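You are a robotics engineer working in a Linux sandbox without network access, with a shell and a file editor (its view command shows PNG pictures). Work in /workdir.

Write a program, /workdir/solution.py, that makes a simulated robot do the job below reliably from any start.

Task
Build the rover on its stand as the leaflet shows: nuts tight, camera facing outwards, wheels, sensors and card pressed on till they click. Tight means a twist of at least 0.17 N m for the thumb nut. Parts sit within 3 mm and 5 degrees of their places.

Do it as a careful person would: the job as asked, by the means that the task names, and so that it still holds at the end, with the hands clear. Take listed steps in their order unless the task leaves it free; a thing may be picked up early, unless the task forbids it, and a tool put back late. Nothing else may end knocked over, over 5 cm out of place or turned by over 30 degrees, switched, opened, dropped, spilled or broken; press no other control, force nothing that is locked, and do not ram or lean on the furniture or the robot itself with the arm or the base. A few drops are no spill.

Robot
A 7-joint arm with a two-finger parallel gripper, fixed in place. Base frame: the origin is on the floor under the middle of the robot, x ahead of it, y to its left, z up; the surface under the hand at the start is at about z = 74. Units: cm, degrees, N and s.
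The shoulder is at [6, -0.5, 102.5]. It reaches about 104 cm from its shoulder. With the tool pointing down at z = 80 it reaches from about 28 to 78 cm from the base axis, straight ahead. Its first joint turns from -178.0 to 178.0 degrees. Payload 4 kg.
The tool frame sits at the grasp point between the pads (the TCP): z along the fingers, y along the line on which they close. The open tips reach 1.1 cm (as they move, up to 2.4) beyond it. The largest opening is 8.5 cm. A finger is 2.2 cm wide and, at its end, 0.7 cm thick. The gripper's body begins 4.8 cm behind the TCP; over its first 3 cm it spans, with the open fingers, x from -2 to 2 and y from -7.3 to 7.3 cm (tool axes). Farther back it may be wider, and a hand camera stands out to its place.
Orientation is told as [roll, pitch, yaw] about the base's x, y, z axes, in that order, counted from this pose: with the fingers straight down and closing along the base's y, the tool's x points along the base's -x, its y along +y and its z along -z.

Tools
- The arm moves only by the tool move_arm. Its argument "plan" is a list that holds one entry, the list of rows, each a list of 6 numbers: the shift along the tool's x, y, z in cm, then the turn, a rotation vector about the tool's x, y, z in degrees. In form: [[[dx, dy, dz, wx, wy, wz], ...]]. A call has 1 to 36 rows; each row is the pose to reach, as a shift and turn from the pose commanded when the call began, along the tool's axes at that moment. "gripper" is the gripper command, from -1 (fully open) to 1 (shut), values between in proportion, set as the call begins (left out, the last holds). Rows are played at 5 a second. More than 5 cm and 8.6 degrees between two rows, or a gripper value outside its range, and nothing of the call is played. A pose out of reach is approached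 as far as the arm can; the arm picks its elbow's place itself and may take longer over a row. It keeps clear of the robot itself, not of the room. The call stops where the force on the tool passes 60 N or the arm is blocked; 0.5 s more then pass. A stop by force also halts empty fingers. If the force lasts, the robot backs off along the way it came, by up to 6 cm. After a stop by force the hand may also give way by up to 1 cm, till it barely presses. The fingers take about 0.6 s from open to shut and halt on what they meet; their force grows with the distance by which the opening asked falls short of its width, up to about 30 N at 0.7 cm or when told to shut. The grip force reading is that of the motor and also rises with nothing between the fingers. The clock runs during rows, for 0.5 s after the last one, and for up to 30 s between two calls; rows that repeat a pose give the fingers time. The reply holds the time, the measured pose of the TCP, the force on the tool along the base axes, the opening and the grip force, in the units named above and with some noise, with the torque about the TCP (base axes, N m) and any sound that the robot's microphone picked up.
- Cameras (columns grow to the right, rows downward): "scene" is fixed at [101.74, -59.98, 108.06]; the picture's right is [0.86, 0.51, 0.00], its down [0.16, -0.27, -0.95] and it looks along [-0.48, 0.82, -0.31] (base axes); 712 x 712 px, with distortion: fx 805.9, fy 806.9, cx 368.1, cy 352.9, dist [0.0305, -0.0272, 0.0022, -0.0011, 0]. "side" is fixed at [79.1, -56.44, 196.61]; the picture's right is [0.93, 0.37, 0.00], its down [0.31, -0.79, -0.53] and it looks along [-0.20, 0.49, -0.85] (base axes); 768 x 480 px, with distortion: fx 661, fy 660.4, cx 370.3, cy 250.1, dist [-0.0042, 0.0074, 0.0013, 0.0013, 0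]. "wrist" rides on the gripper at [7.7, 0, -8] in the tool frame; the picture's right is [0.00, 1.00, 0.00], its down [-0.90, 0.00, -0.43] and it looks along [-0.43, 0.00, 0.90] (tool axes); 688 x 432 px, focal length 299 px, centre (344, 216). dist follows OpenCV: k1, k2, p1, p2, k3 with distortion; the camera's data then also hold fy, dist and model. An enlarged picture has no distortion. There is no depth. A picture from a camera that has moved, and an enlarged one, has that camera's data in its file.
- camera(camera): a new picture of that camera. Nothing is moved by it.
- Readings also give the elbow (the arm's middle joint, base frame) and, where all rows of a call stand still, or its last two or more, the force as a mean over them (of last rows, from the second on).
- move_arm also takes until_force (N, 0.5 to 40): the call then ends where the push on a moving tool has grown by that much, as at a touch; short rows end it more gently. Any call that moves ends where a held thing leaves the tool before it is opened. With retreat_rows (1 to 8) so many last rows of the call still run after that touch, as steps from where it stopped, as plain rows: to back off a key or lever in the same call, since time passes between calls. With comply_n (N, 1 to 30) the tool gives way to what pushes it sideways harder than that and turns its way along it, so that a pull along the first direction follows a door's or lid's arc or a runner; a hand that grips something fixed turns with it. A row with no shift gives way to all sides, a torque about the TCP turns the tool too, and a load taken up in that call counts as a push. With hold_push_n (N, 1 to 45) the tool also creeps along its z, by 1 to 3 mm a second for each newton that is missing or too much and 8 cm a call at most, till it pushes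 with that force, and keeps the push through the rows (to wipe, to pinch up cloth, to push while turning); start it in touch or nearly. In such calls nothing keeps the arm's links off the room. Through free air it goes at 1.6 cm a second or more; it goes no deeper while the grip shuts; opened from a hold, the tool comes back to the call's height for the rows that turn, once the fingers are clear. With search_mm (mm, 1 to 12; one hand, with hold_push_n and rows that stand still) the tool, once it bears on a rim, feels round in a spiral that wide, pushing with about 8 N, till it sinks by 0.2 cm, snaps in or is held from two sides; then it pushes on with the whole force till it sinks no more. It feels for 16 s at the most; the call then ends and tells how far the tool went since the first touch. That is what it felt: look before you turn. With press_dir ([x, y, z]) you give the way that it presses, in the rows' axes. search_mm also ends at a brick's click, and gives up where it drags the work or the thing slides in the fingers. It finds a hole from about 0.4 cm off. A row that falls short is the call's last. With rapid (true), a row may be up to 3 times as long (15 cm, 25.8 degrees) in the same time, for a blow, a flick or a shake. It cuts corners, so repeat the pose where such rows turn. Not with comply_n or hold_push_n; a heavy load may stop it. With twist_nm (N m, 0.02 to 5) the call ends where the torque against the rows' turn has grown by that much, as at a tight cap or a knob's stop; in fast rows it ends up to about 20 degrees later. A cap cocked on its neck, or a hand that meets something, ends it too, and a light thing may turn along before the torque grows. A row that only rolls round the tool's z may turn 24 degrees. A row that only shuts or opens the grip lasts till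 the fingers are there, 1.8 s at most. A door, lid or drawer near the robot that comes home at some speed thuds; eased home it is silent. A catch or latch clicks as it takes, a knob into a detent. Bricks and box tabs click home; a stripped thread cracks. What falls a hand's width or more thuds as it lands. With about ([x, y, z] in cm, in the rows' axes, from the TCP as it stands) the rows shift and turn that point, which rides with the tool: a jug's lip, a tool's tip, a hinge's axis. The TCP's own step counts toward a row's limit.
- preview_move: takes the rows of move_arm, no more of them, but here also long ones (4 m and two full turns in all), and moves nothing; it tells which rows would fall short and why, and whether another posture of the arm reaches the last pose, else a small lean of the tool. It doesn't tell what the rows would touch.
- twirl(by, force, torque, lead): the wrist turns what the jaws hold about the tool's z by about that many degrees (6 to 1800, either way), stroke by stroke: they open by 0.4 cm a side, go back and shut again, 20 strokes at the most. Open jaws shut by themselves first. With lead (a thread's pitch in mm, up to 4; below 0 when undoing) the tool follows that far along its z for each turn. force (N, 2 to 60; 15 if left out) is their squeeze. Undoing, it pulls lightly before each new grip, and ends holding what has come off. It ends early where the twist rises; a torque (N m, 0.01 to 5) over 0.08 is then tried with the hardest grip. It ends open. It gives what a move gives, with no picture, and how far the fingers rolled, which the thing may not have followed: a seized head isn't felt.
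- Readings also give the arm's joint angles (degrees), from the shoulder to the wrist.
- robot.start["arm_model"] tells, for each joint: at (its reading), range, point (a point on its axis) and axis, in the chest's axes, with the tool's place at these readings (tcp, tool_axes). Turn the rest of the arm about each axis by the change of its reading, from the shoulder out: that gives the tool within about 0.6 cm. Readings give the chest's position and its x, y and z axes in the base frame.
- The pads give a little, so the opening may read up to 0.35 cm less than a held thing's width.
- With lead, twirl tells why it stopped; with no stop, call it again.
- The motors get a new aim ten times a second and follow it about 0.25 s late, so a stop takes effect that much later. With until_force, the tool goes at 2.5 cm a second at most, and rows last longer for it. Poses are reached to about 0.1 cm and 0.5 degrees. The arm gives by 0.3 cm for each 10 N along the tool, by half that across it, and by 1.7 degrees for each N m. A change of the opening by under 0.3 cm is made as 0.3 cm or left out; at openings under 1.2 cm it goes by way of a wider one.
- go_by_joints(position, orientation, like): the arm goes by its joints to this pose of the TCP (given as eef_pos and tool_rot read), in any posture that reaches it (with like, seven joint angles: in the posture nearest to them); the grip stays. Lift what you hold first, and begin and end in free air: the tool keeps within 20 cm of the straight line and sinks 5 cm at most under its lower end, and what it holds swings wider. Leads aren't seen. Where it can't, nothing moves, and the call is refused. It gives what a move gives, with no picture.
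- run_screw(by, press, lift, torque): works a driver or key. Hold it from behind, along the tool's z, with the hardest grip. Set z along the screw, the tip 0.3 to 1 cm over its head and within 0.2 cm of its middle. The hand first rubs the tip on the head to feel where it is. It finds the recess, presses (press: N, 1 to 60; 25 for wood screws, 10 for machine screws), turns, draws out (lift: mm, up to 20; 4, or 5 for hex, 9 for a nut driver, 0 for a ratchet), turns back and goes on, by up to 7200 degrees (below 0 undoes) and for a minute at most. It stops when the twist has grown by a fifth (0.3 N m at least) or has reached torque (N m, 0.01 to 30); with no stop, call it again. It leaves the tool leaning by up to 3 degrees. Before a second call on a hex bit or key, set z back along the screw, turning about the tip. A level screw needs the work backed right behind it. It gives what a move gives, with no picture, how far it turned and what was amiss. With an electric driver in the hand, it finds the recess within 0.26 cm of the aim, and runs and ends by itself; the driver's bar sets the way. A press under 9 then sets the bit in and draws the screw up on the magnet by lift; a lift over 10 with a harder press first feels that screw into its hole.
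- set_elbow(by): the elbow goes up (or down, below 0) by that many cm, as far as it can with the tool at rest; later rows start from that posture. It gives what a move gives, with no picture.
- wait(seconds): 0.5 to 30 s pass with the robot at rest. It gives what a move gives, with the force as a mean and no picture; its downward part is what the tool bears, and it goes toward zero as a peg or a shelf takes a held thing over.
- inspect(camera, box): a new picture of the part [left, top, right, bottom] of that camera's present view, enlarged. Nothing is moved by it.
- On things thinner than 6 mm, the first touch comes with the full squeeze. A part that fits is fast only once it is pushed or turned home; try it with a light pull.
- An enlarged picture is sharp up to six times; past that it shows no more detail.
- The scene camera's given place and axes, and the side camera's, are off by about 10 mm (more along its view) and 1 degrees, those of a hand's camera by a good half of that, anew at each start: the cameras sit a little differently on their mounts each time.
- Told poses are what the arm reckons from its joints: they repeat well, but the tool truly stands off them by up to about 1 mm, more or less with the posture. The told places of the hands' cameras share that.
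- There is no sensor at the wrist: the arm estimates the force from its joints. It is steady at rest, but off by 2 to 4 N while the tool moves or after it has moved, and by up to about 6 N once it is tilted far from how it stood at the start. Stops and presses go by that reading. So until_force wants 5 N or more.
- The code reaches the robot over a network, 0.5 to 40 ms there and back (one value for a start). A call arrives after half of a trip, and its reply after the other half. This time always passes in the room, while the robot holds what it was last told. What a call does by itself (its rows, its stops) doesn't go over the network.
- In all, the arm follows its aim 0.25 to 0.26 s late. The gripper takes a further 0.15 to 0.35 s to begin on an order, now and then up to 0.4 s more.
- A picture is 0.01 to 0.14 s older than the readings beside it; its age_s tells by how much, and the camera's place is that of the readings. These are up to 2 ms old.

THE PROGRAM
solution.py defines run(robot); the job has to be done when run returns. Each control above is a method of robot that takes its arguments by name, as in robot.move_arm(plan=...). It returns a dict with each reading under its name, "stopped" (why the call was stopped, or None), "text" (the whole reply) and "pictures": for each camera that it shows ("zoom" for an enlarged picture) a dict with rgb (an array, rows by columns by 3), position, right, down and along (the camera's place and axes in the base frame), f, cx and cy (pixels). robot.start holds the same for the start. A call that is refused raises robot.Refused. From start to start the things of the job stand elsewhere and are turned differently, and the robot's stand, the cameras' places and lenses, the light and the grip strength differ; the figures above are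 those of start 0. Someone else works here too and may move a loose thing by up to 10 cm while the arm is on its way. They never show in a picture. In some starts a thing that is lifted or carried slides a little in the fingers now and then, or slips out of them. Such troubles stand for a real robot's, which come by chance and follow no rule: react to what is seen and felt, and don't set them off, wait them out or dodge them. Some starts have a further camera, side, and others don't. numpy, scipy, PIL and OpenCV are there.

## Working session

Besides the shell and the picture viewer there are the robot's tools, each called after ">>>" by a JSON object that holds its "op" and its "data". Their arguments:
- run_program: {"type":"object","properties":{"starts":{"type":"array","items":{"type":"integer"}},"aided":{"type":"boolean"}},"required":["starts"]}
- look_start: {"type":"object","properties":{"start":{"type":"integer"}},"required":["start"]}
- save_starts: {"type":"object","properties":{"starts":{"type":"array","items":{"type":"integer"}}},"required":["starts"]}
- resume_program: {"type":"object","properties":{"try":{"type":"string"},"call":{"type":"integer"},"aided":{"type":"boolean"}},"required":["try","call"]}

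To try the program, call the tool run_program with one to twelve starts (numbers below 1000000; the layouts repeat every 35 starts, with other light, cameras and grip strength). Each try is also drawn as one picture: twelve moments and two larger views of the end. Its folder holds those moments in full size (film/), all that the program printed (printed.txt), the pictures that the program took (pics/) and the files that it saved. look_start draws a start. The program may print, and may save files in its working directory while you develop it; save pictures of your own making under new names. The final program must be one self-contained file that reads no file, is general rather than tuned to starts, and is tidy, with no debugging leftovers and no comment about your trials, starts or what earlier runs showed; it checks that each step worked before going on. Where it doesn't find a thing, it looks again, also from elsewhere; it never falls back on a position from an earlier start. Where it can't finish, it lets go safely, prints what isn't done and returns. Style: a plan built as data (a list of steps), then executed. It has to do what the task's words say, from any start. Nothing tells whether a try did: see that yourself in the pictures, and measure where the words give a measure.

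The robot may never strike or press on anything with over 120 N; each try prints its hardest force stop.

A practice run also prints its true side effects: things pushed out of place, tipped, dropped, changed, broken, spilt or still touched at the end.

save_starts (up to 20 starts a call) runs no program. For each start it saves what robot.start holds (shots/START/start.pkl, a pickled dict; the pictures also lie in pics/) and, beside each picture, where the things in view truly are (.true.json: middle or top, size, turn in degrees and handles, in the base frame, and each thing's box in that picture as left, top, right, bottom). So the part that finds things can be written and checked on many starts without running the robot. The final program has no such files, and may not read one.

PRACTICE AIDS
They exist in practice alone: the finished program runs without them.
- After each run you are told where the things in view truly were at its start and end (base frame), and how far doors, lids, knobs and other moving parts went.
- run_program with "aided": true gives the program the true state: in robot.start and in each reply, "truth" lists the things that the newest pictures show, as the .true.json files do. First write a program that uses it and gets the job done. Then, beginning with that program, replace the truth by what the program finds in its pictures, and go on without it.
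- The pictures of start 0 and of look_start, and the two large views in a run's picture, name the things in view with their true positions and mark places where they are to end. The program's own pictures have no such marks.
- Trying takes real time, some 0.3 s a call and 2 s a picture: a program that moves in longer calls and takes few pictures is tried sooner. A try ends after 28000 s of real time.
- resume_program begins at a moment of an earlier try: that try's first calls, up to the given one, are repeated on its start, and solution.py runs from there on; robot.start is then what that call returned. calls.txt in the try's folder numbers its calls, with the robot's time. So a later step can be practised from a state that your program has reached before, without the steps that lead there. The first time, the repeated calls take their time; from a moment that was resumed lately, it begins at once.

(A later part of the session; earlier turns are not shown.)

```bash
cd /workdir; cat src/60_hand.py src/70_steps.py; cat dev/tail_log.py dev/tail_a.py dev/tail_b.py dev/build.sh dev/state.py dev/mv.sh
```

```text
# ---------------------------------------------------------------- taking things up and putting them down

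class Handler(Bench):
    """Chooses grips, takes things up, and puts them down for another grip."""

    def strain(self, tool, width, cloud):
        """How awkward it is to grip or let go with the tool there; infinite if it can't be done."""
        lean = angle_between(tool[:3, 2], -Z)
        if lean > 62 or lowest(hand_shape(round(width, 1)), tool) < self.level + 0.06:
            return np.inf
        slack = min(self.arm.slack(tool), self.arm.slack(shift(z=5) @ tool))
        room = gap(hand_shape(round(width + 0.8, 1)), tool, cloud, 0.8) if slack > 0 else 0
        if room < 0.05:
            return np.inf
        return (lean / 30) ** 2 + max(0, 3 - slack) / 2 + 0.3 / room + 0.3 * (self.arm.polar(tool)[3] / 180) ** 2

    def holds_on(self, kind, poses, cloud):
        """For each of the kind's grips, the least strain over the poses and their like, and the tool's pose for it."""
        strains, tools = [], []
        for grip in kind.grips:
            choices = [pose @ symmetry @ grip.tool for pose in poses for symmetry in kind.symmetries]
            costs = [self.strain(tool, grip.width, cloud) for tool in choices]
            strains.append(min(costs))
            tools.append(choices[int(np.argmin(costs))])
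        return np.array(strains), tools

    def free_spot(self, thing):
        """A place on the table within easy reach and far from everything but the thing."""
        ahead = heading(self.table.middle - self.arm.shoulder)
        spots = np.array([self.arm.from_polar(radius, ahead + aside, self.level)[:3, 3]
                          for radius in range(40, 68, 3) for aside in range(-60, 61, 3)])
        cloud = thinned(self.cloud(thing), 3000)
        room = np.minimum([np.linalg.norm(cloud - spot, axis=1).min() for spot in spots],
                          -self.table.distance(spots * (1, 1, 0)))
        way = np.linalg.norm(spots - thing.middle, axis=1)
        return spots[np.argmax(np.minimum(room, thing.shape.radius + 7) - 0.03 * way)]

    def resting_poses(self, thing):
        spot = self.free_spot(thing)
        return [shift(*spot) @ yaw @ thing.kind.resting(up) for up in thing.kind.ups for yaw in spins(8)]

    def route(self, thing, seats, direct=False):
        """The strain, the grip to take, and the pose to put the thing down in if no one grip takes it to a seat."""
        kind, cloud = thing.kind, self.cloud(thing)
        here, tools = self.holds_on(kind, [thing.pose], cloud)
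        onward, stops = self.holds_on(kind, seats, cloud)[0][None], [None]
        if not direct and (here + onward).min() > 12:
            stops += self.resting_poses(thing)
            strains = np.array([self.holds_on(kind, [stop], cloud)[0] for stop in stops[1:]])
            for _ in range(3):
                further = (strains[:, None] + onward).min((1, 2))
                onward = np.vstack([onward[0], strains + further[:, None] + 8])
        total = here + onward
        stop, index = np.unravel_index(total.argmin(), total.shape)
        return total.min(), Grip(inverse(thing.pose) @ tools[index], kind.grips[index].width), stops[stop]

    def review(self, view):
        """Brings the loose things that the picture shows up to date; those that are gone are looked for in it."""
        for thing in [thing for thing in self.others() if not thing.fitted and thing.kind is not LEAFLET]:
            points = thinned(thing.cloud, 60)
            hidden = [shape.hides(*(carry(inverse(pose), at) for at in (points, view.camera[:3, 3])))
                      for shape, pose in view.screens + [(other.shape, other.pose) for other in self.others(thing)]]
            if shown(view, thing) - np.any(hidden, 0).mean() > 0.75:
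                thing.pose, score = refitted([view], thing, unusual=None)
                if score < 0.2:
                    self.things.remove(thing)
        self.add_from([view], KINDS, any_way_up=True)

    def seek(self, kind, spot):
        """Looks for missing things of the kind round the spot, and then all over the table."""
        for distance, twist in ((20, 0), (14, 90), (14, -90)):
            if len(self.all(kind)) < kind.count:
                self.travel(self.viewpoint(spot, distance, twist))
                self.review(self.look())
        for offset in (0, 12):
            if len(self.all(kind)) < kind.count:
                self.add_from(self.fan(offset), KINDS, any_way_up=True)

    def pick(self, thing, grip, views):
        arm, tool = self.arm, thing.pose @ grip.tool
        above = shift(z=thing.cloud[:, 2].max() + 1.4 - lowest(hand_shape(grip.width), tool))
        self.travel(above @ tool)
        arm.grip(grip.width + 0.8)
        pose, score = refitted(views + [self.look(thing.cloud, 1.2, [thing])], thing)
        if score < 0.25 or apart(pose, thing.pose)[0] > 1:
            raise Trouble(f"the {thing.kind.name} is not where it was")
        thing.pose, tool = pose, pose @ grip.tool
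        arm.line(shift(z=-0.7) @ above @ tool, 1)
        if not arm.line(tool, 0.35, until_force=6):
            raise Trouble(f"the fingers met something on their way to the {thing.kind.name}")
        arm.trim(tool, 0.1)
        self.in_hand = inverse(arm.pose) @ thing.pose
        self.in_hand[1, 3] = inverse(grip.tool)[1, 3]
        arm.grip(grip.width - 1.1)
        if not -0.5 < arm.opening - grip.width < 0.25:
            raise Trouble(f"the fingers did not close on the {thing.kind.name}")
        self.held, self.width = thing, arm.opening
        self.check_grasp()
        self.move(shift(z=1.8) @ arm.aim, 0.6)

    def is_holding(self):
        return self.held is not None and self.arm.opening > self.width - 0.45

    def move(self, goal, pace, **options):
        if not self.arm.line(goal, pace, **options):
            raise Trouble(f"the arm did not arrive: {self.arm.reply['stopped']}")

    def check_grasp(self):
        """Measures how the held thing sits in the fingers."""
        if not self.is_holding():
            raise Trouble(f"the {self.held.kind.name} slipped out")
        thing = Thing(self.held.kind, self.in_hand)
        view = copy.copy(self.look(carry(self.arm.pose, thing.cloud), 0.8))
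        view.tool, view.screens = np.eye(4), [(view.screens[0][0], np.eye(4))]
        pose, score = refitted([view], thing, (0.3, 0.1, 0.002, 0.1, 0.1, 1), (1, 0.1, 1, 1, 10, 3))
        if score < 0.25:
            raise Trouble(f"the {thing.kind.name} can't be made out in the fingers")
        self.in_hand = pose

    def let_go(self):
        """Opens the fingers a little and lifts them clear."""
        arm, thing = self.arm, self.held
        thing.pose, self.held = arm.pose @ self.in_hand, None
        arm.grip(self.width + 0.9)
        self.move(shift(z=thing.cloud[:, 2].max() + 2 - lowest(hand_shape(round(arm.opening, 1)), arm.aim)) @ arm.aim, 0.7)

    def put_down(self, poses):
        """Sets the held thing down in the handiest of the resting poses."""
        cloud, back = self.cloud(), inverse(self.in_hand)
        tool = min((pose @ symmetry @ back for pose in poses for symmetry in self.held.kind.symmetries),
                   key=lambda tool: (self.strain(shift(z=0.5) @ tool, self.width, cloud), tool[2, 2]))
        self.travel(shift(z=2) @ tool)
        self.arm.line(shift(z=-0.05) @ tool, 0.2, until_force=5)
        self.let_go()


# ---------------------------------------------------------------- fitting the parts

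@dataclass
class Step:
    title: str
    kind: Kind
    base: Kind  # the part in whose frame the seats are told
    seats: list  # poses that are all right
    stroke: float  # how far before its seat the part enters
    action: str = "lay"
    way: tuple = (0, 0, -1)  # the part's own direction in which it goes home


class Fitter(Handler):
    """Carries out the steps of the plan."""

    def seats(self, step):
        return [self.all(step.base)[0].pose @ seat for seat in step.seats]

    def fetch(self, step):
        """Takes up a loose part for the step, in a grip with which it can be fitted."""
        for _ in range(6):
            loose = [thing for thing in self.all(step.kind) if not thing.fitted]
            if not loose:
                raise Trouble(f"no {step.kind.name} was found")
            thing = min(loose, key=lambda thing: self.route(thing, self.seats(step), direct=True)[0])
            self.travel(self.viewpoint(thing.middle, 8 + thing.shape.radius))
            self.arm.grip(FULL_OPENING)
            self.review(self.look())
            if thing not in self.things:
                self.seek(thing.kind, thing.middle)
                continue
            view = self.look(thing.cloud, 1.2, [thing])
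            thing.pose = refitted([view], thing)[0]
            strain, grip, stop = self.route(thing, self.seats(step))
            if np.isinf(strain):
                raise Trouble(f"the {thing.kind.name} can't be gripped where it lies")
            self.pick(thing, grip, [view])
            if stop is None:
                return
            self.put_down([stop])
        raise Trouble(f"the {step.kind.name} could not be taken up")

    def line_up(self, step):
        """Brings the held part to just before its seat; gives the tool's pose with the part home, and the way there."""
        arm, base, cloud = self.arm, self.all(step.base)[0], self.cloud()
        seats = [seat @ symmetry for seat in step.seats for symmetry in step.kind.symmetries]
        strains = [self.strain(base.pose @ seat @ inverse(self.in_hand), self.width - 0.1, cloud) for seat in seats]
        if np.isinf(min(strains)):
            raise Trouble(f"the {step.kind.name} sits badly in the fingers")
        seat, way = seats[int(np.argmin(strains))], self.seats(step)[0][:3, :3] @ step.way
        self.travel(shift(*-way * (step.stroke + 1.4)) @ base.pose @ seat @ inverse(self.in_hand))
        self.check_grasp()
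        view = self.look(base.cloud, 0.5, [base])
        seen, score = refitted([view], base, (0.1, 0.1, 0.03, 0.02, 0.02, 0.3), None)
        if score < 0.2 or apart(seen, base.pose)[0] > 0.35:
            seen = base.pose
        home = seen @ seat @ inverse(self.in_hand)
        before = shift(*-way * (step.stroke + 0.25)) @ home
        self.move(before, 0.4, until_force=6)
        arm.trim(before, 0.04, way)
        return home, way

    def shortfall(self, home, way):
        return (home[:3, 3] - self.arm.pose[:3, 3]) @ way

    def lay(self, step, home, way):
        self.arm.line(shift(*way * 0.1) @ home, 0.2, until_force=7)
        print('   lay', step.title, step_between(home, self.arm.pose), self.arm.reply['contact_force'], self.arm.reply['stopped'])
        return self.shortfall(home, way) < 0.2

    def mount(self, step):
        for _ in range(4):
            home, way = self.line_up(step)
            if getattr(self, step.action)(step, home, way):
                return
            self.move(shift(*-way * (step.stroke + 1.4 - self.shortfall(home, way))) @ self.arm.aim, 0.4)
        raise Trouble(f"the {step.kind.name} does not go home")

    def verify(self, step, thing):
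        """Looks whether the part sits in its seat."""
        seat = min((seat @ symmetry for seat in self.seats(step) for symmetry in step.kind.symmetries),
                   key=lambda seat: apart(seat, thing.pose)[1])
        thing.pose = seat
        self.move(shift(z=0.6 * thing.shape.radius) @ self.arm.aim, 2, settle=1)
        view = self.look(thing.cloud, 1, [thing])
        pose, score = refitted([view], thing)
        print('   verify', step_between(seat, pose), round(score, 2))
        thing.pose, thing.fitted = pose, True

    def do(self, step):
        self.fetch(step)
        thing = self.held
        self.mount(step)
        self.let_go()
        self.verify(step, thing)


CORNERS = list(itertools.product(BOTH, BOTH))
PLAN = [
    Step("chassis on the stand's pins", CHASSIS, STAND, [shift(z=2.98)], 0.65),
    Step("battery in its bay", BATTERY, CHASSIS, [shift(z=0.4) @ turn(Z * 90)], 1.2),
    *(Step("motor in its pocket", MOTOR, CHASSIS, [shift(end * POST_X, side * 4.13, 0.4) @ turn(Z * side * 90)], 1.3)
      for end, side in CORNERS),
    *(Step("clamp over its post", CLAMP, CHASSIS, [shift(end * POST_X, 0, 2.2) @ turn(Z * 90)], 3.8) for end in BOTH),
    *(Step("spacer over its post", SPACER, CHASSIS, [shift(end * POST_X, 0, 3.4)], 3.0) for end in BOTH),
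    Step("deck over the posts", DECK, CHASSIS, [shift(z=5.2) @ spin for spin in spins(2)], 1.2),
]


# ======== development only
import pickle, time, traceback
PICS=[]
def _overlay(view,items,col=(0,255,0)):
    im=view.rgb[...,::-1].copy()
    for shape,pose in items:
        e=view.edges_of(shape,pose,1500)
        if not len(e): continue
        for p in view.outline(e,pose)[0]: cv2.circle(im,(int(p[0]*16),int(p[1]*16)),8,col,-1,cv2.LINE_AA,4)
    return im
_look=Arm.look
def _look2(self,*a,**k):
    v=_look(self,*a,**k); v.index=len(PICS)
    PICS.append(dict(png=cv2.imencode('.png',v.rgb)[1],f=v.focal,centre=v.centre,tool=v.tool,mount=v.mount,cast=v.cast,opening=self.opening,clock=self.reply['clock']))
    return v
Arm.look=_look2
np.set_printoptions(precision=3,suppress=True,linewidth=200,legacy='1.25')
FITS=[]
_refitted=refitted
def refitted(views,thing,usual=LYING,unusual=FREE):
    pose,score=_refitted(views,thing,usual,unusual)
    who=traceback.extract_stack()[-2].name
    FITS.append(dict(who=who,pics=[v.index for v in views],kind=thing.kind.name,before=thing.pose.copy(),after=pose,score=score,things=[(t.kind.name,t.pose.copy()) for t in BENCH.things if t is not thing]))
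    if who!='review' or score<0.25:
        print(f'  [{len(FITS)-1}] {who} {thing.kind.name} p{views[-1].index} {score:.2f}',step_between(thing.pose@shift(*thing.shape.middle),pose@shift(*thing.shape.middle)).round(2))
        cv2.imwrite(f'fit{len(FITS)-1:03d}.jpg',_overlay(views[-1],[(thing.shape,pose)]))
    return pose,score
CALLS=open('moves.txt','w')
_call=Arm.call
def _call2(self,control,aim=None,**a):
    r=_call(self,control,aim,**a)
    who=[f.name for f in traceback.extract_stack()[:-1] if f.name not in('follow','line','move')][-1]
    r={k:v for k,v in r.items() if not k.startswith("stopped ")}
    print(r['clock'],who,control,{k:(len(v[0]) if k=='plan' else np.round(v,2).tolist()) for k,v in a.items()},'err',step_between(self.aim if aim is None else aim,self.pose).round(2),'F',r['contact_force'],'w',r['grip_width'],r['finger_force'],'j',np.round(r['joint angles']).astype(int).tolist(),
          {k:v for k,v in r.items() if v and k not in ('text','clock','eef_pos','tool_rot','contact_force','ft_torque','grip_width','finger_force','joint angles','elbow','chest position','chest axes','pictures','mean force',"joints allow a turn about the tool's z of",'truth')},file=CALLS,flush=True)
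    return r
Arm.call=_call2
def dump(b):
    pickle.dump(dict(pics=PICS,fits=FITS,things=[(t.kind.name,t.pose,t.fitted) for t in b.things],level=b.level,table=b.table.corners,mount=b.arm.mount,cast=b.arm.cast,bias=b.arm.bias),open('log.pkl','wb'))
STATES={}
def save_state(b,name):
    a=b.arm
    STATES[name]=dict(clock=a.reply['clock'],arm={k:copy.deepcopy(v) for k,v in vars(a).items() if k not in('robot','reply','whole_picture')},pic={k:a.whole_picture[k] for k in('f','cx','cy')},size=a.whole_picture['rgb'].shape,
        things=[(t.kind.name,t.pose.copy(),t.fitted) for t in b.things],held=b.things.index(b.held) if b.held else None,table=b.table.corners[:4,:2],
        bench={k:copy.deepcopy(v) for k,v in vars(b).items() if k not in('arm','things','held','table')})
    pickle.dump(STATES,open('states.pkl','wb'))
def load_state(robot,S):
    a=Arm.__new__(Arm); vars(a).update(S['arm']); a.robot,a.reply=robot,robot.start; a.whole_picture=dict(S['pic'],rgb=np.zeros(S['size'],np.uint8))
    b=Fitter(a); vars(b).update(S['bench']); K={k.name:k for k in KINDS+[LEAFLET]}
    b.things=[Thing(K[n],p,f) for n,p,f in S['things']]; b.held=None if S['held'] is None else b.things[S['held']]; b.table=Shape(500).prism(S['table'],-500,500,TABLE)
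    return b
def run(robot):
    global BENCH
    arm=Arm(robot); b=BENCH=Fitter(arm); t=time.time()
    try:
        b.survey()
        print(step_between(TOLD_MOUNT,arm.mount),round(b.level,3),' '.join(f'{t.kind.name[:3]}{t.score:.2f}' for t in b.things))
        for i,step in enumerate(PLAN):
            print(step.title,arm.reply['clock']); b.do(step); save_state(b,i+1)
    except Exception: print(traceback.format_exc())
    dump(b)
def run(robot):
    global BENCH
    b=BENCH=load_state(robot,STATE); arm=b.arm
    def rep(n,full=False):
        r=arm.reply; print(n,'dz',round(b.shortfall(home,way),2),(arm.pose-home)[:2,3].round(2),'tw',round(arm.twist),'F',r['contact_force'],'T',r['ft_torque'][2],'w',r['grip_width'],[l[:70] for l in r['text'].split('\n') if not l.startswith(('clock','eef','tool_','contact_','ft_','grip_','finger_','joint','elbow','chest','mean'))])
    try:
        way=-Z; home=shift(z=-1.05)@arm.aim
        arm.line(home,0.1,until_force=5); rep('touch')
        z=b.shortfall(home,way)-0.08
        arm.line(shift(z=z)@home@turn(Z*60),twist_nm=0.3); rep('turn'); tot=60
        for k in range(30):
            arm.grip(3.3); z=max(0,z-0.1/3)
            arm.line(shift(z=z)@home@turn(Z*-60))
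            arm.grip(1.5); 
            ok=arm.line(shift(z=z-.03)@home@turn(Z*60),twist_nm=0.2); tot+=120; rep(tot)
            if not ok: break
        save_state(b,'end')
        for k in range(14):
            arm.follow([arm.aim@turn(Z*a) for a in (2,4,4)]); rep('t')
        b.look(b.held.cloud,1.5)
    except Exception: print(traceback.format_exc())
    dump(b)
#!/bin/bash
cd /workdir; cat src/*.py "$@" > solution.py; python -m py_compile solution.py && wc -l solution.py
# usage: state.py RUN NAME  -> writes /tmp/state_tail.py and tells the call number
import sys,pickle,base64,glob
d=sorted(glob.glob(f'/workdir/runs/{sys.argv[1]}'))[-1]; S=pickle.load(open(d+'/states.pkl','rb')); k=sys.argv[2]; S=S[int(k) if k.isdigit() else k]
open('/tmp/state_tail.py','w').write('import base64\nSTATE=pickle.loads(base64.b64decode(%r))\n'%base64.b64encode(pickle.dumps(S)))
print(S['clock']); print(''.join(l[:90].rstrip()+'\n' for l in open(d+'/calls.txt') if f"{S['clock']:.1f}" in l[:30]))
#!/bin/bash
# mv.sh RUN FROM TO  (clock range)
awk -v a=$2 -v b=$3 '$1>=a && $1<=b' /workdir/runs/$1/moves.txt | sed "s/move_arm //; s/  */ /g; s/'//g; s/ {}\$//; s/the force on the tool changed by as much as was asked; the commanded pose now lies on the rows line, as far along as the tool got/FORCE/" | if [ -z "$4" ]; then sed 's/ j \[[^]]*\]//'; else cat; fi | cut -c1-330
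```

```bash
cd /workdir; cat src/30_vision.py src/35_search.py; cat dev/lib.py dev/fm.py dev/pm.py dev/dimfit.py
```

```text
# ---------------------------------------------------------------- fitting models to pictures

TOLD_MOUNT = np.array([[0, -0.90256, -0.43056, 7.7], [1, 0, 0, 0], [0, -0.43056, 0.90256, -8], [0, 0, 0, 1]])


class View:
    """A picture of the hand camera, the tool's pose for it and the camera's mount on the tool."""

    def __init__(self, picture, mount, cast=None):
        self.rgb = picture["rgb"]
        self.focal, self.centre = picture["f"], np.array([picture["cx"], picture["cy"]]) - 0.5
        self.size = np.array(self.rgb.shape[1::-1])
        told = shift(*picture["position"])
        told[:3, :3] = Rotation.from_matrix(np.c_[picture["right"], picture["down"], picture["along"]]).as_matrix()
        self.tool, self.mount = told @ inverse(TOLD_MOUNT), mount
        self.screens = []  # (shape, pose) of what may stand in the way of the sight
        self.smooth = cv2.GaussianBlur(self.rgb.astype(np.float32), (0, 0), 0.8)
        tones = np.log(self.smooth + 30)
        vivid = 1.7 * tones - 0.7 * tones.mean(2, keepdims=True)
        self.slopes = [cv2.Sobel(vivid, cv2.CV_32F, dx, 1 - dx, scale=1 / 8) for dx in (1, 0)]
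        self.grain = max(0.004, float(np.median(np.linalg.norm(self.slopes[0][::4, ::4], axis=2))))
        self.cast = cast or self.table_hue()

    def hues(self):
        """Warmth, greenness and brightness of each pixel."""
        red, green, blue = cv2.split(np.log(self.smooth + 8))
        return red - blue, green - (red + blue) / 2, np.maximum(np.maximum(red, green), blue)

    def table_hue(self):
        """Warmth and greenness of the beige table, by which all colours are judged."""
        warm, green, bright = self.hues()
        beige = (warm > 0.1) & (warm < 0.4) & (abs(green - 0.045) < 0.04) & (bright > np.median(bright) - 0.3)
        return (float(np.median(warm[beige])), float(np.median(green[beige]))) if beige.any() else (0.2, 0.04)

    def colours(self):
        """For each of the kit's colours, the pixels that may have it."""
        warm, green, bright = self.hues()
        warm, green, bright = warm - self.cast[0], green - self.cast[1], bright - np.percentile(bright, 80)
        grey = (warm > -0.4) & (warm < -0.06) & (abs(green + 0.03) < 0.07)
        dark = (bright < -0.95) & (abs(warm + 0.1) < 0.6) & (green < 0.12) | grey & (bright < -0.3)
        return np.stack([
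            warm < -0.38,
            (green < -0.13) & (warm > 0.1),
            (warm > 0.5) & (green > -0.1) & (green < 0.17 * warm),
            (warm > 0.15) & (green > 0.1) & (green > 0.19 * warm) & (green < 0.8 * warm),
            (green > 0.1) & (green > warm + 0.1),
            dark,
            grey & (bright > -0.85),
            grey | dark,
            (warm > 0.1) & (warm < 0.65) & (abs(green) < 0.2 * warm) & (bright > -0.9),
            (abs(warm) < 0.075) & (abs(green) < 0.04) & (bright > -0.85),
        ]).astype(np.float32)

    def ridges(self):
        """For eight directions across an edge, how clearly each pixel lies on such an edge."""
        by_x, by_y = self.slopes
        xx, xy, yy = (by_x * by_x).sum(2), (by_x * by_y).sum(2), (by_y * by_y).sum(2)
        angles = np.arange(8, dtype=np.float32) * np.float32(np.pi / 8)
        steep = np.sqrt(np.abs([xx * c * c + 2 * xy * c * s + yy * s * s for c, s in zip(np.cos(angles), np.sin(angles))]))
        clear = np.maximum(steep - 1.5 * np.roll(steep, 4, 0) - self.grain, 0)
        return clear / (clear + 4 * self.grain + 0.016)

    @functools.lru_cache(maxsize=6)
    def widened_ridges(self, radius):
        square = np.ones((2 * radius + 1,) * 2, np.uint8)
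        return np.stack([cv2.blur(cv2.dilate(ridge, square), (radius | 1,) * 2) for ridge in self.ridges])

    @property
    def camera(self):
        return self.tool @ self.mount

    def pixels(self, seen):
        """Pixels of points that are told in the camera's frame."""
        return self.centre + self.focal * seen[..., :2] / np.maximum(seen[..., 2:], 0.5)

    def project(self, points):
        return self.pixels(carry(inverse(self.camera), points))

    def on_level(self, pixels, height):
        """Where the rays of the pixels meet a level plane."""
        flat = (np.asarray(pixels, float) - self.centre) / self.focal
        rays = np.concatenate([flat, np.ones_like(flat[..., :1])], -1) @ self.camera[:3, :3].T
        return self.camera[:3, 3] + rays * (height - self.camera[2, 3]) / np.minimum(rays[..., 2:], -0.05)

    def holds(self, pixels, border=2):
        return ((pixels > border) & (pixels < self.size - 1 - border)).all(-1)

    def sees(self, shape, pose, points):
        """Which of the shape's own points are in the picture and not hidden."""
        eye, placed = self.camera[:3, 3], carry(pose, points)
        seen = self.holds(self.project(placed))
        seen[seen] = ~shape.hides(points[seen], carry(inverse(pose), eye))
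        for screen, screen_pose in self.screens:
            back = inverse(screen_pose)
            seen[seen] = ~screen.hides(carry(back, placed[seen]), carry(back, eye), margin=0.04)
        return seen

    def edges_of(self, shape, pose, most=700):
        edges = shape.edges
        sight = unit(carry(inverse(pose), self.camera[:3, 3]) - edges[:, :3])
        first, second = (edges[:, 6:9] * sight).sum(1), (edges[:, 9:12] * sight).sum(1)
        edges = thinned(edges[np.where(edges[:, 12] > 0, first * second < 0, np.maximum(first, second) > 0.1)], most)
        return edges[self.sees(shape, pose, edges[:, :3])]

    def faces_of(self, shape, pose, most=300):
        faces = shape.faces
        sight = unit(carry(inverse(pose), self.camera[:3, 3]) - faces[:, :3])
        faces = thinned(faces[(faces[:, 3:6] * sight).sum(1) > 0.35], most)
        return faces[self.sees(shape, pose, faces[:, :3] + 0.05 * faces[:, 3:6])]

    def outline(self, edges, pose):
        """Pixels of edge samples and the picture's directions across them."""
        pixels = self.project(carry(pose, edges[:, :3]))
        along = unit(self.project(carry(pose, edges[:, :3] + 0.01 * edges[:, 3:6])) - pixels)
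        return pixels, along[:, ::-1] * (1, -1)


def thinned(rows, most):
    return rows if len(rows) <= most else rows[np.linspace(0, len(rows) - 1, most).astype(int)]


def sampled(image, pixels):
    grid = pixels.astype(np.float32)
    return cv2.remap(image, grid[..., 0], grid[..., 1], cv2.INTER_LINEAR, borderMode=cv2.BORDER_REPLICATE)


class EdgeMatch:
    """For each visible edge sample of a posed shape, the picture's edges within reach of it."""

    def __init__(self, view, shape, pose, reach):
        self.view, self.edges = view, view.edges_of(shape, pose)
        if not len(self.edges):
            self.edges = shape.edges[:1] * np.r_[np.ones(13), 0]
        self.scale = view.focal / max(3.0, carry(inverse(view.camera) @ pose, shape.middle)[2])
        self.origins, self.across = view.outline(self.edges, pose)
        span = int(np.clip(reach * self.scale, 3, 40)) + 1
        steps = np.arange(-span, span + 1)
        line = self.origins[:, None] + steps[:, None] * self.across[:, None]
        aside = 1.3 * (self.across[:, ::-1] * (1, -1))[:, None]
        by_x, by_y = (sum(sampled(slope, line + k * aside) for k in (-1, 0, 1)) / 3 for slope in view.slopes)
        cos, sin = self.across[:, :1, None], self.across[:, 1:, None]
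        steep = np.linalg.norm(by_x * cos + by_y * sin, axis=2)
        askew = np.linalg.norm(by_x * sin - by_y * cos, axis=2)[:, 1:-1]
        before, here, after = steep[:, :-2], steep[:, 1:-1], steep[:, 2:]
        clear = np.maximum(here - 1.5 * askew - view.grain, 0) * ((here >= before) & (here > after))
        places = steps[1:-1] + np.clip((after - before) / (2 * (2 * here - before - after) + 1e-9), -0.5, 0.5)
        best = np.argsort(-clear, axis=1)[:, :3]
        clear = np.take_along_axis(clear, best, 1)
        self.places = np.take_along_axis(places, best, 1)
        self.strengths = clear / (clear + 2 * view.grain + 0.008)

    def offsets(self, in_camera):
        """How far the samples have moved across their edges, for a pose told in the camera's frame."""
        return ((self.view.pixels(carry(in_camera, self.edges[:, :3])) - self.origins) * self.across).sum(1)

    def gaps(self, offsets, tolerance):
        """The way to each sample's likeliest edge, in pixels, and the trust in it."""
        gaps = self.places - offsets[:, None]
        trust = self.strengths * np.exp(-0.5 * (gaps / max(0.9, tolerance * self.scale)) ** 2)
        pick = np.arange(len(gaps)), trust.argmax(1)
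        return gaps[pick], trust[pick] * self.edges[:, 13]


def adjust(matches, in_cameras, values, spreads, tolerances):
    """Robust least squares over values, expected near zero; in_cameras(values) gives each match's pose."""
    def offsets(at):
        return [match.offsets(pose) for match, pose in zip(matches, in_cameras(at))]

    prior = np.diag(1 / np.square(spreads))
    base = np.concatenate(offsets(values))
    rates = np.stack([(np.concatenate(offsets(values + step)) - base) / 1e-3
                      for step in 1e-3 * np.eye(len(values))], 1)
    for tolerance in tolerances:
        gaps, trust = np.concatenate([match.gaps(now, tolerance) for match, now in zip(matches, offsets(values))], 1)
        weighted = rates.T * trust * 0.1
        values = values + np.linalg.solve(weighted @ rates + prior, weighted @ gaps - prior @ values)
    return values


LYING = (3, 3, 0.003, 0.02, 0.02, 30)  # spreads of a pose's six values
LEANING = (3, 3, 0.1, 2, 2, 30)
FREE = (3, 3, 3, 30, 30, 30)


def fit(views, shape, pose, spreads=LYING, reaches=(0.4, 0.2, 0.08)):
    """The pose near the given one whose edges agree best with the pictures."""
    centred, back = pose @ shift(*shape.middle), shift(*-shape.middle)
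    cameras = [inverse(view.camera) for view in views]
    step = np.zeros(6)
    for reach in reaches:
        matches = [EdgeMatch(view, shape, nudged(centred, step) @ back, reach) for view in views]
        step = adjust(matches, lambda at: [camera @ nudged(centred, at) @ back for camera in cameras],
                      step, spreads, reach * np.array([0.6, 0.6, 0.45, 0.35, 0.25, 0.25]))
    return nudged(centred, step) @ back


def edge_score(view, shape, pose, tolerance=0.04):
    """From 0 to 1: how much of the shape's visible outline the picture shows."""
    match = EdgeMatch(view, shape, pose, 2 * tolerance)
    trust = match.gaps(np.zeros(len(match.edges)), tolerance)[1]
    return float(trust.sum() / (match.edges[:, 13].sum() + 3))


# ---------------------------------------------------------------- finding things

def looked_up(maps, which, pixels):
    columns, rows = np.moveaxis(np.rint(pixels).astype(int), -1, 0)
    return maps[which, rows.clip(0, maps.shape[1] - 1), columns.clip(0, maps.shape[2] - 1)]


def colour_score(view, shape, pose):
    """From 0 to 1: how far the shape's visible faces have their colours in the picture."""
    faces = view.faces_of(shape, pose)
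    colours = faces[:, 6].astype(int)
    weights = np.bincount(colours)[colours] ** -0.5
    return float(weights @ looked_up(view.colours, colours, view.project(carry(pose, faces[:, :3]))) / (weights.sum() + 0.1))


def shown(view, thing):
    """The share of the thing that lies within the picture."""
    return float(view.holds(view.project(carry(thing.pose, thinned(thing.shape.cloud, 100)))).mean())


def likeness(views, thing):
    """From 0 to 1: how much the pictures look like the thing."""
    shares = np.array([shown(view, thing) for view in views]) ** 2
    scores = [edge_score(view, thing.shape, thing.pose) * colour_score(view, thing.shape, thing.pose) if share else 0
              for view, share in zip(views, shares)]
    return float(shares @ scores / (shares.sum() + 0.01))


def refitted(views, thing, usual=LYING, unusual=FREE):
    """The thing as the pictures show it; it is given the unusual freedom only if that fits clearly better."""
    tries = [Thing(thing.kind, fit(views, thing.shape, thing.pose, usual, (0.6, 0.3, 0.15, 0.07)))]
    tries += [Thing(thing.kind, fit(views, thing.shape, tries[0].pose, unusual, (reach, 0.3, 0.15, 0.07)))
              for reach in (0.3, 0.7) if unusual]
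    scores = [likeness(views, guess) for guess in tries]
    best = int(np.argmax(np.array(scores) - 0.08 * (np.arange(len(tries)) > 0)))
    pose = tries[best].pose
    if len(thing.kind.symmetries) > 4:
        pose = pose @ turn(Z * -step_between(np.eye(4), inverse(thing.pose) @ pose)[5])
    return pose, scores[best]


def coarse_mask(view, mask, level, known, allowed):
    """The mask at a quarter of its size, where it shows neither known things nor forbidden places; and its pixels."""
    mask = cv2.resize(mask, None, fx=0.25, fy=0.25, interpolation=cv2.INTER_AREA)
    pixels = 4 * np.indices(mask.shape[::-1]).T + 1.5
    for shape, pose in [(thing.shape, thing.pose) for thing in known] + view.screens:
        for piece in shape.pieces:
            corners = np.rint(view.project(carry(pose, piece)) / 4 - 0.4).astype(np.int32)
            cv2.fillConvexPoly(mask, cv2.convexHull(corners), 0)
    return mask * allowed(view.on_level(pixels.reshape(-1, 2), level)).reshape(mask.shape), pixels


def find_leaflet(view, level, allowed):
    """The leaflet, if it shows: the largest patch that covers the table, with its straight foot in front."""
    mask, pixels = coarse_mask(view, 1 - view.colours[TABLE], level, [], allowed)
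    mask = cv2.morphologyEx((mask > 0.5).astype(np.uint8), cv2.MORPH_OPEN, np.ones((5, 5)))
    borders = cv2.findContours(mask, cv2.RETR_EXTERNAL, cv2.CHAIN_APPROX_NONE)[0]
    if not borders:
        return []
    columns, rows = max(borders, key=cv2.contourArea)[:, 0].T
    border, feet = view.on_level(pixels[rows, columns], level), []
    for yaw in heading(border.mean(0)) + np.arange(-50, 50):
        frame = shift(*border.mean(0)) @ turn(Z * yaw)
        back, aside, _ = carry(inverse(frame), border).T
        feet += [(aside[abs(back - depth) < 0.7], frame @ shift(depth)) for depth in back[back < 0][::3]]
    aside, frame = max(feet, key=lambda foot: len(foot[0]))
    guesses = [Thing(LEAFLET, fit([view], LEAFLET.shape, frame @ shift(y=np.median(aside) + y), LYING, (2, 1, 0.5)))
               for y in (-6, -3, 0, 3, 6)]
    best = max(guesses, key=lambda guess: likeness([view], guess))
    best.score = likeness([view], best)
    return [best] if likeness([view], best) > 0.15 else []


def seeds(view, kind, level, known, allowed):
    """Places over the level where the picture has much of the kind's colour, with how much."""
    height = level + 1.3 * min(kind.shape.middle[2], 2)
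    scale = view.focal / norm(view.on_level(view.size / 2, height) - view.camera[:3, 3]) / 4
    mask, pixels = coarse_mask(view, view.colours[kind.colour], level, known, allowed)
    radius = kind.shape.radius * scale
    mask = cv2.GaussianBlur(mask, (0, 0), 0.25 * radius, borderType=cv2.BORDER_CONSTANT)
    for _ in range(12):
        _, most, _, pixel = cv2.minMaxLoc(mask)
        if most > 0.2:
            cv2.circle(mask, pixel, int(0.9 * radius) + 1, 0, -1)
            yield most, view, view.on_level(pixels[pixel[::-1]], height)


def matches_near(view, kind, up, spot, level, most=3):
    """The likeliest resting poses round a spot, by trying a grid of places and turns."""
    shape, pitch = kind.shape, kind.shape.radius / 9
    grid = np.c_[np.mgrid[-6:7, -6:7].reshape(2, -1).T * pitch, np.zeros(169)] @ view.camera[:3, :3]
    ridges = view.widened_ridges(round(0.6 * pitch * view.focal / norm(spot - view.camera[:3, 3])))
    repeats = sum(np.allclose(symmetry[:3, :3] @ up, up) for symmetry in kind.symmetries)
    found = []
    for yaw in range(0, 360 // repeats, 15 if repeats > 4 else 10):
        pose = shift(*spot[:2], level) @ turn(Z * yaw) @ kind.resting(up)
        edges, faces = view.edges_of(shape, pose, 160), view.faces_of(shape, pose, 90)
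        if len(edges) < 10 or len(faces) < 3:
            continue
        across, seen = view.outline(edges, pose)[1], inverse(view.camera) @ pose
        ways = np.rint(np.arctan2(across[:, 1], across[:, 0]) * 8 / np.pi).astype(int) % 8
        by_edges = looked_up(ridges, ways, view.pixels(carry(seen, edges[:, :3]) + grid[:, None]))
        by_colour = looked_up(view.colours, faces[:, 6].astype(int), view.pixels(carry(seen, faces[:, :3]) + grid[:, None]))
        scores = by_edges @ edges[:, 13] / edges[:, 13].sum() * by_colour.mean(1)
        found.append((scores.max(), yaw, shift(*view.camera[:3, :3] @ grid[scores.argmax()]) @ pose))
    chosen = []
    for score, yaw, pose in sorted(found, key=lambda entry: -entry[0]):
        if score > 0.2 and all(abs(wrapped((yaw - other) * repeats)) > 25 * repeats for other, _ in chosen):
            chosen.append((yaw, pose))
    reaches = np.geomspace(1.5 * pitch, max(0.15, 0.2 * pitch), 3)
    return [Thing(kind, fit([view], shape, pose, LYING, reaches)) for _, pose in chosen[:most]]


def clashes(thing, others):
    """Whether the thing would share its room with one of the others."""
    points = carry(thing.pose, thinned(thing.shape.cloud, 150))
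    return any(norm(thing.middle - other.middle) < thing.shape.radius + other.shape.radius
               and np.mean([other.distance(points - Z * drop) < 0.15 for drop in (0, 0.5, 1, 2)], 1).max() > 0.25
               for other in others)


def search(views, kind, count, level, known, allowed, ups, least=0.22):
    """Up to count things of a kind, at allowed places and apart from the known things; the likeliest first."""
    spots = sorted((seed for view in views for seed in seeds(view, kind, level, known, allowed)), key=lambda seed: -seed[0])
    scored, found = [], []
    for _, view, spot in spots[:8 + 6 * count]:
        for thing in (thing for up in ups for thing in matches_near(view, kind, up, spot, level)):
            if likeness([view], thing) > 0.7 * least and allowed(thing.middle[None])[0]:
                others = [other for other in views if other is view or shown(other, thing) > 0.7]
                scores = [likeness([other], Thing(kind, fit([other], kind.shape, thing.pose))) for other in others]
                scored.append((np.mean(scores) * max(shown(other, thing) for other in others) ** 0.3, thing))
    for score, thing in sorted(scored, key=lambda entry: -entry[0]):
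        if score > least and len(found) < count and not clashes(thing, known + found):
            thing.score = score
            found.append(thing)
    return found

import glob,sys,pickle,json,time
sys.path.insert(0,'/workdir/dev')
for _f in sorted(glob.glob('/workdir/src/*.py')):
    exec(compile(open(_f).read(),_f,'exec'),globals())
from mont import mont
np.set_printoptions(precision=3,suppress=True,linewidth=160)
def overlay(view,items,k=1.0,col=(0,255,0)):
    im=cv2.resize(view.rgb[...,::-1],None,fx=k,fy=k,interpolation=cv2.INTER_CUBIC)
    for shape,pose in items:
        e=view.edges_of(shape,pose,3000)
        if not len(e): continue
        px,n=view.outline(e,pose); px=(px+.5)*k-.5
        for p in px: cv2.circle(im,(int(p[0]*16),int(p[1]*16)),10,col,-1,cv2.LINE_AA,4)
    return im
def ortho(view,pose,z,xr,yr,k=50):
    xs=np.arange(xr[0],xr[1],1/k); ys=np.arange(yr[1],yr[0],-1/k)
    P=np.stack([*np.meshgrid(xs,ys),np.full((len(ys),len(xs)),z)],-1)
    px=view.project(carry(pose,P)).astype(np.float32)
    im=cv2.remap(view.rgb[...,::-1].copy(),px[...,0],px[...,1],cv2.INTER_CUBIC); o=im.copy()
    for x in range(int(np.ceil(xr[0])),int(xr[1])+1):
        u=int(round((x-xr[0])*k)); cv2.line(o,(u,0),(u,len(ys)),(0,255,0),1); cv2.putText(o,str(x),(u+2,len(ys)-3),0,.4,(0,0,255)); cv2.putText(im,str(x),(u+2,len(ys)-3),0,.4,(0,0,255))
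    for y in range(int(np.ceil(yr[0])),int(yr[1])+1):
        u=int(round((yr[1]-y)*k)); cv2.line(o,(0,u),(len(xs),u),(0,255,0),1); cv2.putText(o,str(y),(2,u-2),0,.4,(0,0,255)); cv2.putText(im,str(y),(2,u-2),0,.4,(0,0,255))
    return cv2.addWeighted(im,.75,o,.25,0)
def truth_poses(n,when=None):
    """name -> list of poses from the truth of layout n"""
    t=json.load(open(f'/workdir/shots/{n%35}/pics/000_wrist.true.json'))['things']; out={}
    for th in t:
        nm={'rover chassis':'chassis','gear motor':'motor','battery pack':'battery','motor clamp':'clamp','deck spacer':'spacer','rover deck':'deck','rover wheel':'wheel','thumb nut':'nut'}[th['name']]
        out.setdefault(nm,[]).append(shift(*th['centre'][:2],74)@turn(Z*th['yaw']))
    return out
def painted(v):
    cols={TABLE:(90,140,90),DARK:(40,40,40),WOOD:(60,110,160),PALE:(255,255,255),BLUE:(255,0,0),RED:(0,0,255),ORANGE:(0,128,255),YELLOW:(0,255,255),GREEN:(0,255,0)}
    im=np.zeros_like(v.rgb); im[:]=(200,0,200)
    for c,b in cols.items(): im[v.colours[c]>0]=b
    return im
def load(run):
    return pickle.load(open(glob.glob(f'/workdir/runs/{run}/log.pkl')[-1],'rb'))
def view_of(p,mount=None):
    cam=p['tool']@TOLD_MOUNT
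    v=View(dict(rgb=cv2.imdecode(p['png'],1),f=p['f'],cx=p['centre'][0]+.5,cy=p['centre'][1]+.5,position=cam[:3,3],right=cam[:3,0],down=cam[:3,1],along=cam[:3,2]),p['mount'] if mount is None else mount,p['cast'])
    v.screens.append((hand_shape(round(p['opening'],1),False),v.tool)); return v
KIND={k.name:k for k in KINDS}
class FakeRobot:
    start=pickle.load(open('/workdir/shots/0/start.pkl','rb'))
def bench_of(L,things=None):
    b=Fitter(Arm(FakeRobot)); b.level=L['level']; b.table=Shape(500).prism(L['table'][:4,:2],-500,500,TABLE); b.arm.mount=L['mount']; b.arm.cast=L['cast']
    KIND['leaflet']=LEAFLET
    b.things=[Thing(KIND[t[0]],*t[1:]) for t in (things or L['things'])]; return b
import sys,glob; sys.path.insert(0,'/workdir/dev')
from mont import mont
d=sorted(glob.glob(f'/workdir/runs/{sys.argv[1]}'))[-1]; ids=sys.argv[2:]
cols=2 if len(ids)<=4 else 3 if len(ids)<=9 else 4
mont([f'{d}/fit{int(i):03d}.jpg' for i in ids],cols,'/tmp/a.png',{2:1,3:.8,4:.62}[cols],labels=ids)
from lib import *
L=load(sys.argv[1]); ids=[int(i) for i in sys.argv[2:]]
cols=2 if len(ids)<=4 else 3 if len(ids)<=9 else 4
mont([cv2.imdecode(L['pics'][i]['png'],1)[...,::-1] for i in ids],cols,'/tmp/a.png',{2:1.25,3:.8,4:.62}[cols],labels=[f"{i} t={L['pics'][i]['clock']}" for i in ids])
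from lib import *
def mirror(): return itertools.product((-1,1),repeat=2)
def span(x0,x1,y0,y1): return oblong(abs(x1-x0)/2,abs(y1-y0)/2,(x0+x1)/2,(y0+y1)/2)
def dimfit(objs,mount,free_mount=True,reaches=(0.3,0.2,0.12,0.08,0.06),viewnoise=(0.02,0.03),fixz=False):
    """objs: dict(build, dims, pose, views, spreads)"""
    views=[v for o in objs for v in o['views']]
    for v in views:
        if not hasattr(v,'tool0'): v.tool0=v.tool.copy(); v.d=np.zeros(6)
    for reach in reaches:
      for o in objs:
        o['shape']=o['build'](**o['dims']); sh=o['shape']
        o['dP']=[]
        for k in o['dims']:
            s2=o['build'](**{**o['dims'],k:o['dims'][k]+1e-5}); o['dP'].append((s2.edges[:,:3]-sh.edges[:,:3])/1e-5 if len(s2.edges)==len(sh.edges) else 0*sh.edges[:,:3])
        sh.edges=np.c_[sh.edges,np.arange(len(sh.edges))]
        o['dd']=np.zeros(len(o['dims']))
        for v in o['views']: v.mount=nudged(TOLD_MOUNT,mount)
        o['m']=[EdgeMatch(v,sh,o['pose'],reach) for v in o['views']]
      for tol in (.6,.45,.3,.25):
        n=6+sum(6+len(o['dims'])+6*len(o['views']) for o in objs); H=np.zeros((n,n)); g=np.zeros(n); at=6
        H[:6,:6]+=np.eye(6)*(1e-2 if free_mount else 1e12)
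        for o in objs:
            nd=len(o['dims']); io=np.arange(at,at+6+nd); at+=6+nd
            H[io,io]+=np.r_[1/np.square(o.get('spreads',(3,3,1,.001,.001,30))),np.full(nd,30.)]
            for v,m in zip(o['views'],o['m']):
                iv=np.arange(at,at+6); at+=6
                idx=m.edges[:,14].astype(int); dP=np.array([d[idx] for d in o['dP']]).reshape(nd,len(idx),3)
                def f(x):
                    P=m.edges[:,:3]+np.tensordot(o['dd']+x[12:12+nd],dP,1)
                    T=inverse(nudged(v.tool0,v.d+x[-6:])@nudged(TOLD_MOUNT,mount+x[:6]))@nudged(o['pose'],x[6:12])
                    return ((v.pixels(carry(T,P))-m.origins)*m.across).sum(1)
                N=18+nd; b=f(np.zeros(N)); J=np.stack([(f(e*1e-4)-b)/1e-4 for e in np.eye(N)],1)
                gap,w=m.gaps(b,reach*tol); w=w*.1; ii=np.r_[np.arange(6),io,iv]
                H[np.ix_(ii,ii)]+=(J.T*w)@J; g[ii]+=(J.T*w)@gap
                pw=1/np.repeat(viewnoise,3)**2; H[iv,iv]+=pw; g[iv]-=pw*v.d
        x=np.linalg.solve(H,g); mount=mount+x[:6]; at=6
        for o in objs:
            nd=len(o['dims']); o['pose']=nudged(o['pose'],x[at:at+6]); o['dd']+=x[at+6:at+6+nd]; at+=6+nd
            for v in o['views']: v.d=v.d+x[at:at+6]; v.tool=nudged(v.tool0,v.d); at+=6
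      for o in objs:
        for k,d in zip(o['dims'],o['dd']): o['dims'][k]+=d
    for o in objs:
        o['shape']=o['build'](**o['dims'])
        for v in o['views']: v.mount=nudged(TOLD_MOUNT,mount)
        print(o['build'].__name__,o['pose'][:3,3],round(heading(o['pose'][:3,0]),2),o['pose'][:3,2],' '.join(f'{k}={v:.3f}' for k,v in o['dims'].items()),[round(edge_score(v,o['shape'],o['pose']),2) for v in o['views']])
    print('mount',mount,'view noise',np.std([v.d for v in views],0))
    return mount
def show(objs,out='/tmp/m.png',cols=3,sc=1,crop=0):
    mont([overlay(v,[(o['shape'],o['pose'])])[:,crop:688-crop] for o in objs for v in o['views']],cols,out,sc)
```

>>> {"op": "resume_program", "data": {"try": "012_start38", "call": 340}}

```text
start 38: the program ran to its end; ended at 515 s after 29 calls; force stops 0; side effects: rv nut0 is still touched; picture: runs/013_start38/film.png
truly, at the start (base frame, cm): rover chassis middle [43.6, 39.2, 77.2], turned 16.0 degrees; gear motor middle [61.8, 18.6, 75.1], turned -26.0 degrees; gear motor middle [56.7, 3.2, 75.1], turned -34.0 degrees; gear motor middle [69.6, 21.4, 75.1], turned -29.0 degrees; gear motor middle [63.9, 6.4, 75.1], turned -53.0 degrees; battery pack middle [25.9, 65.0, 75.1], turned -142.0 degrees; motor clamp middle [54.1, 54.0, 74.6], turned 163.0 degrees; deck spacer middle [83.0, 6.6, 74.9], turned 60.0 degrees; motor clamp middle [67.7, 30.3, 74.6], turned -137.0 degrees; deck spacer middle [83.9, -12.4, 74.9], turned 132.0 degrees; rover deck middle [36.6, 59.8, 74.8], turned -39.0 degrees; rover wheel middle [78.7, -0.6, 74.9], turned 172.0 degrees; rover wheel middle [73.4, 11.2, 74.9], turned -126.0 degrees; rover wheel middle [90.3, 5.7, 74.9], turned 129.0 degrees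; rover wheel middle [82.4, 29.3, 74.9], turned -130.0 degrees; thumb nut middle [53.2, 13.1, 74.6], turned -172.0 degrees
truly, at the end (base frame, cm): rover chassis middle [53.6, 29.6, 80.2], turned -45.0 degrees; gear motor middle [60.0, 30.6, 78.5], turned -48.0 degrees; gear motor middle [52.7, 23.2, 78.5], turned -48.0 degrees; gear motor middle [47.3, 28.5, 78.5], turned 137.0 degrees; gear motor middle [54.6, 36.0, 78.5], turned 138.0 degrees; battery pack middle [53.7, 29.6, 78.5], turned 135.0 degrees; motor clamp middle [57.3, 33.3, 79.8], turned 135.0 degrees; motor clamp middle [50.0, 25.9, 79.8], turned 136.0 degrees; deck spacer middle [50.0, 25.9, 81.3], turned -136.0 degrees; rover deck middle [54.6, 30.5, 83.0], turned -44.0 degrees; rover wheel middle [78.7, -0.6, 74.9], turned 172.0 degrees; rover wheel middle [73.4, 11.2, 74.9], turned -126.0 degrees; rover wheel middle [90.3, 5.7, 74.9], turned 129.0 degrees; rover wheel middle [82.4, 29.3, 74.9], turned -130.0 degrees; thumb nut middle [50.0, 25.9, 83.7], turned 140.0 degrees; thumb nut middle [46.5, 15.7, 74.6], turned -33.0 degrees
touch dz 0.56 [-0.03 -0.01] tw 0 F [0.6, 0.9, 1.1] T 0.17 w 2.44 ['stopped in row 9: the force on the tool changed by as much as was aske']
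turn dz 0.54 [-0.02 -0.02] tw -60 F [-3.0, 0.2, 2.8] T -0.01 w 2.44 []
180 dz 0.4 [ 0.   -0.06] tw -60 F [-4.2, 1.0, 0.1] T 0.18 w 2.44 []
300 dz 0.36 [-0.02 -0.02] tw -60 F [-3.0, -0.7, 0.4] T 0.11 w 2.41 []
420 dz 0.4 [-0.06 -0.04] tw 0 F [-0.9, -0.3, -1.1] T 0.14 w 2.41 ['stopped in row 10: the torque grew by the amount asked; the commanded ']
t dz 0.4 [-0.06 -0.04] tw -4 F [0.4, 0.1, -0.5] T 0.12 w 2.41 []
t dz 0.4 [-0.06 -0.04] tw -8 F [0.0, 1.5, -1.5] T 0.04 w 2.41 []
t dz 0.4 [-0.06 -0.04] tw -12 F [-0.8, 0.7, -0.8] T 0.06 w 2.41 []
t dz 0.39 [-0.06 -0.04] tw -16 F [0.8, 2.2, 0.1] T 0.09 w 2.41 []
t dz 0.39 [-0.06 -0.04] tw -20 F [0.4, 0.4, -0.2] T 0.02 w 2.41 []
t dz 0.39 [-0.06 -0.04] tw -24 F [0.6, 2.7, 1.0] T 0.07 w 2.41 []
t dz 0.39 [-0.06 -0.04] tw -28 F [-0.5, 1.4, 0.6] T 0.06 w 2.41 []
t dz 0.39 [-0.06 -0.03] tw -32 F [0.2, 1.8, 0.7] T 0.09 w 2.41 []
t dz 0.39 [-0.06 -0.03] tw -36 F [-0.4, 1.4, -1.2] T 0.17 w 2.41 []
t dz 0.39 [-0.06 -0.03] tw -40 F [-0.3, 1.0, -0.7] T 0.07 w 2.41 []
t dz 0.38 [-0.07 -0.02] tw -44 F [0.2, 1.6, 0.2] T 0.13 w 2.41 []
t dz 0.38 [-0.06 -0.02] tw -48 F [0.3, 1.0, -0.7] T 0.06 w 2.41 []
t dz 0.38 [-0.06 -0.02] tw -52 F [1.5, 1.4, 0.7] T 0.1 w 2.41 []
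t dz 0.38 [-0.06 -0.02] tw -56 F [-0.5, 1.1, 1.1] T 0.11 w 2.41 []
```

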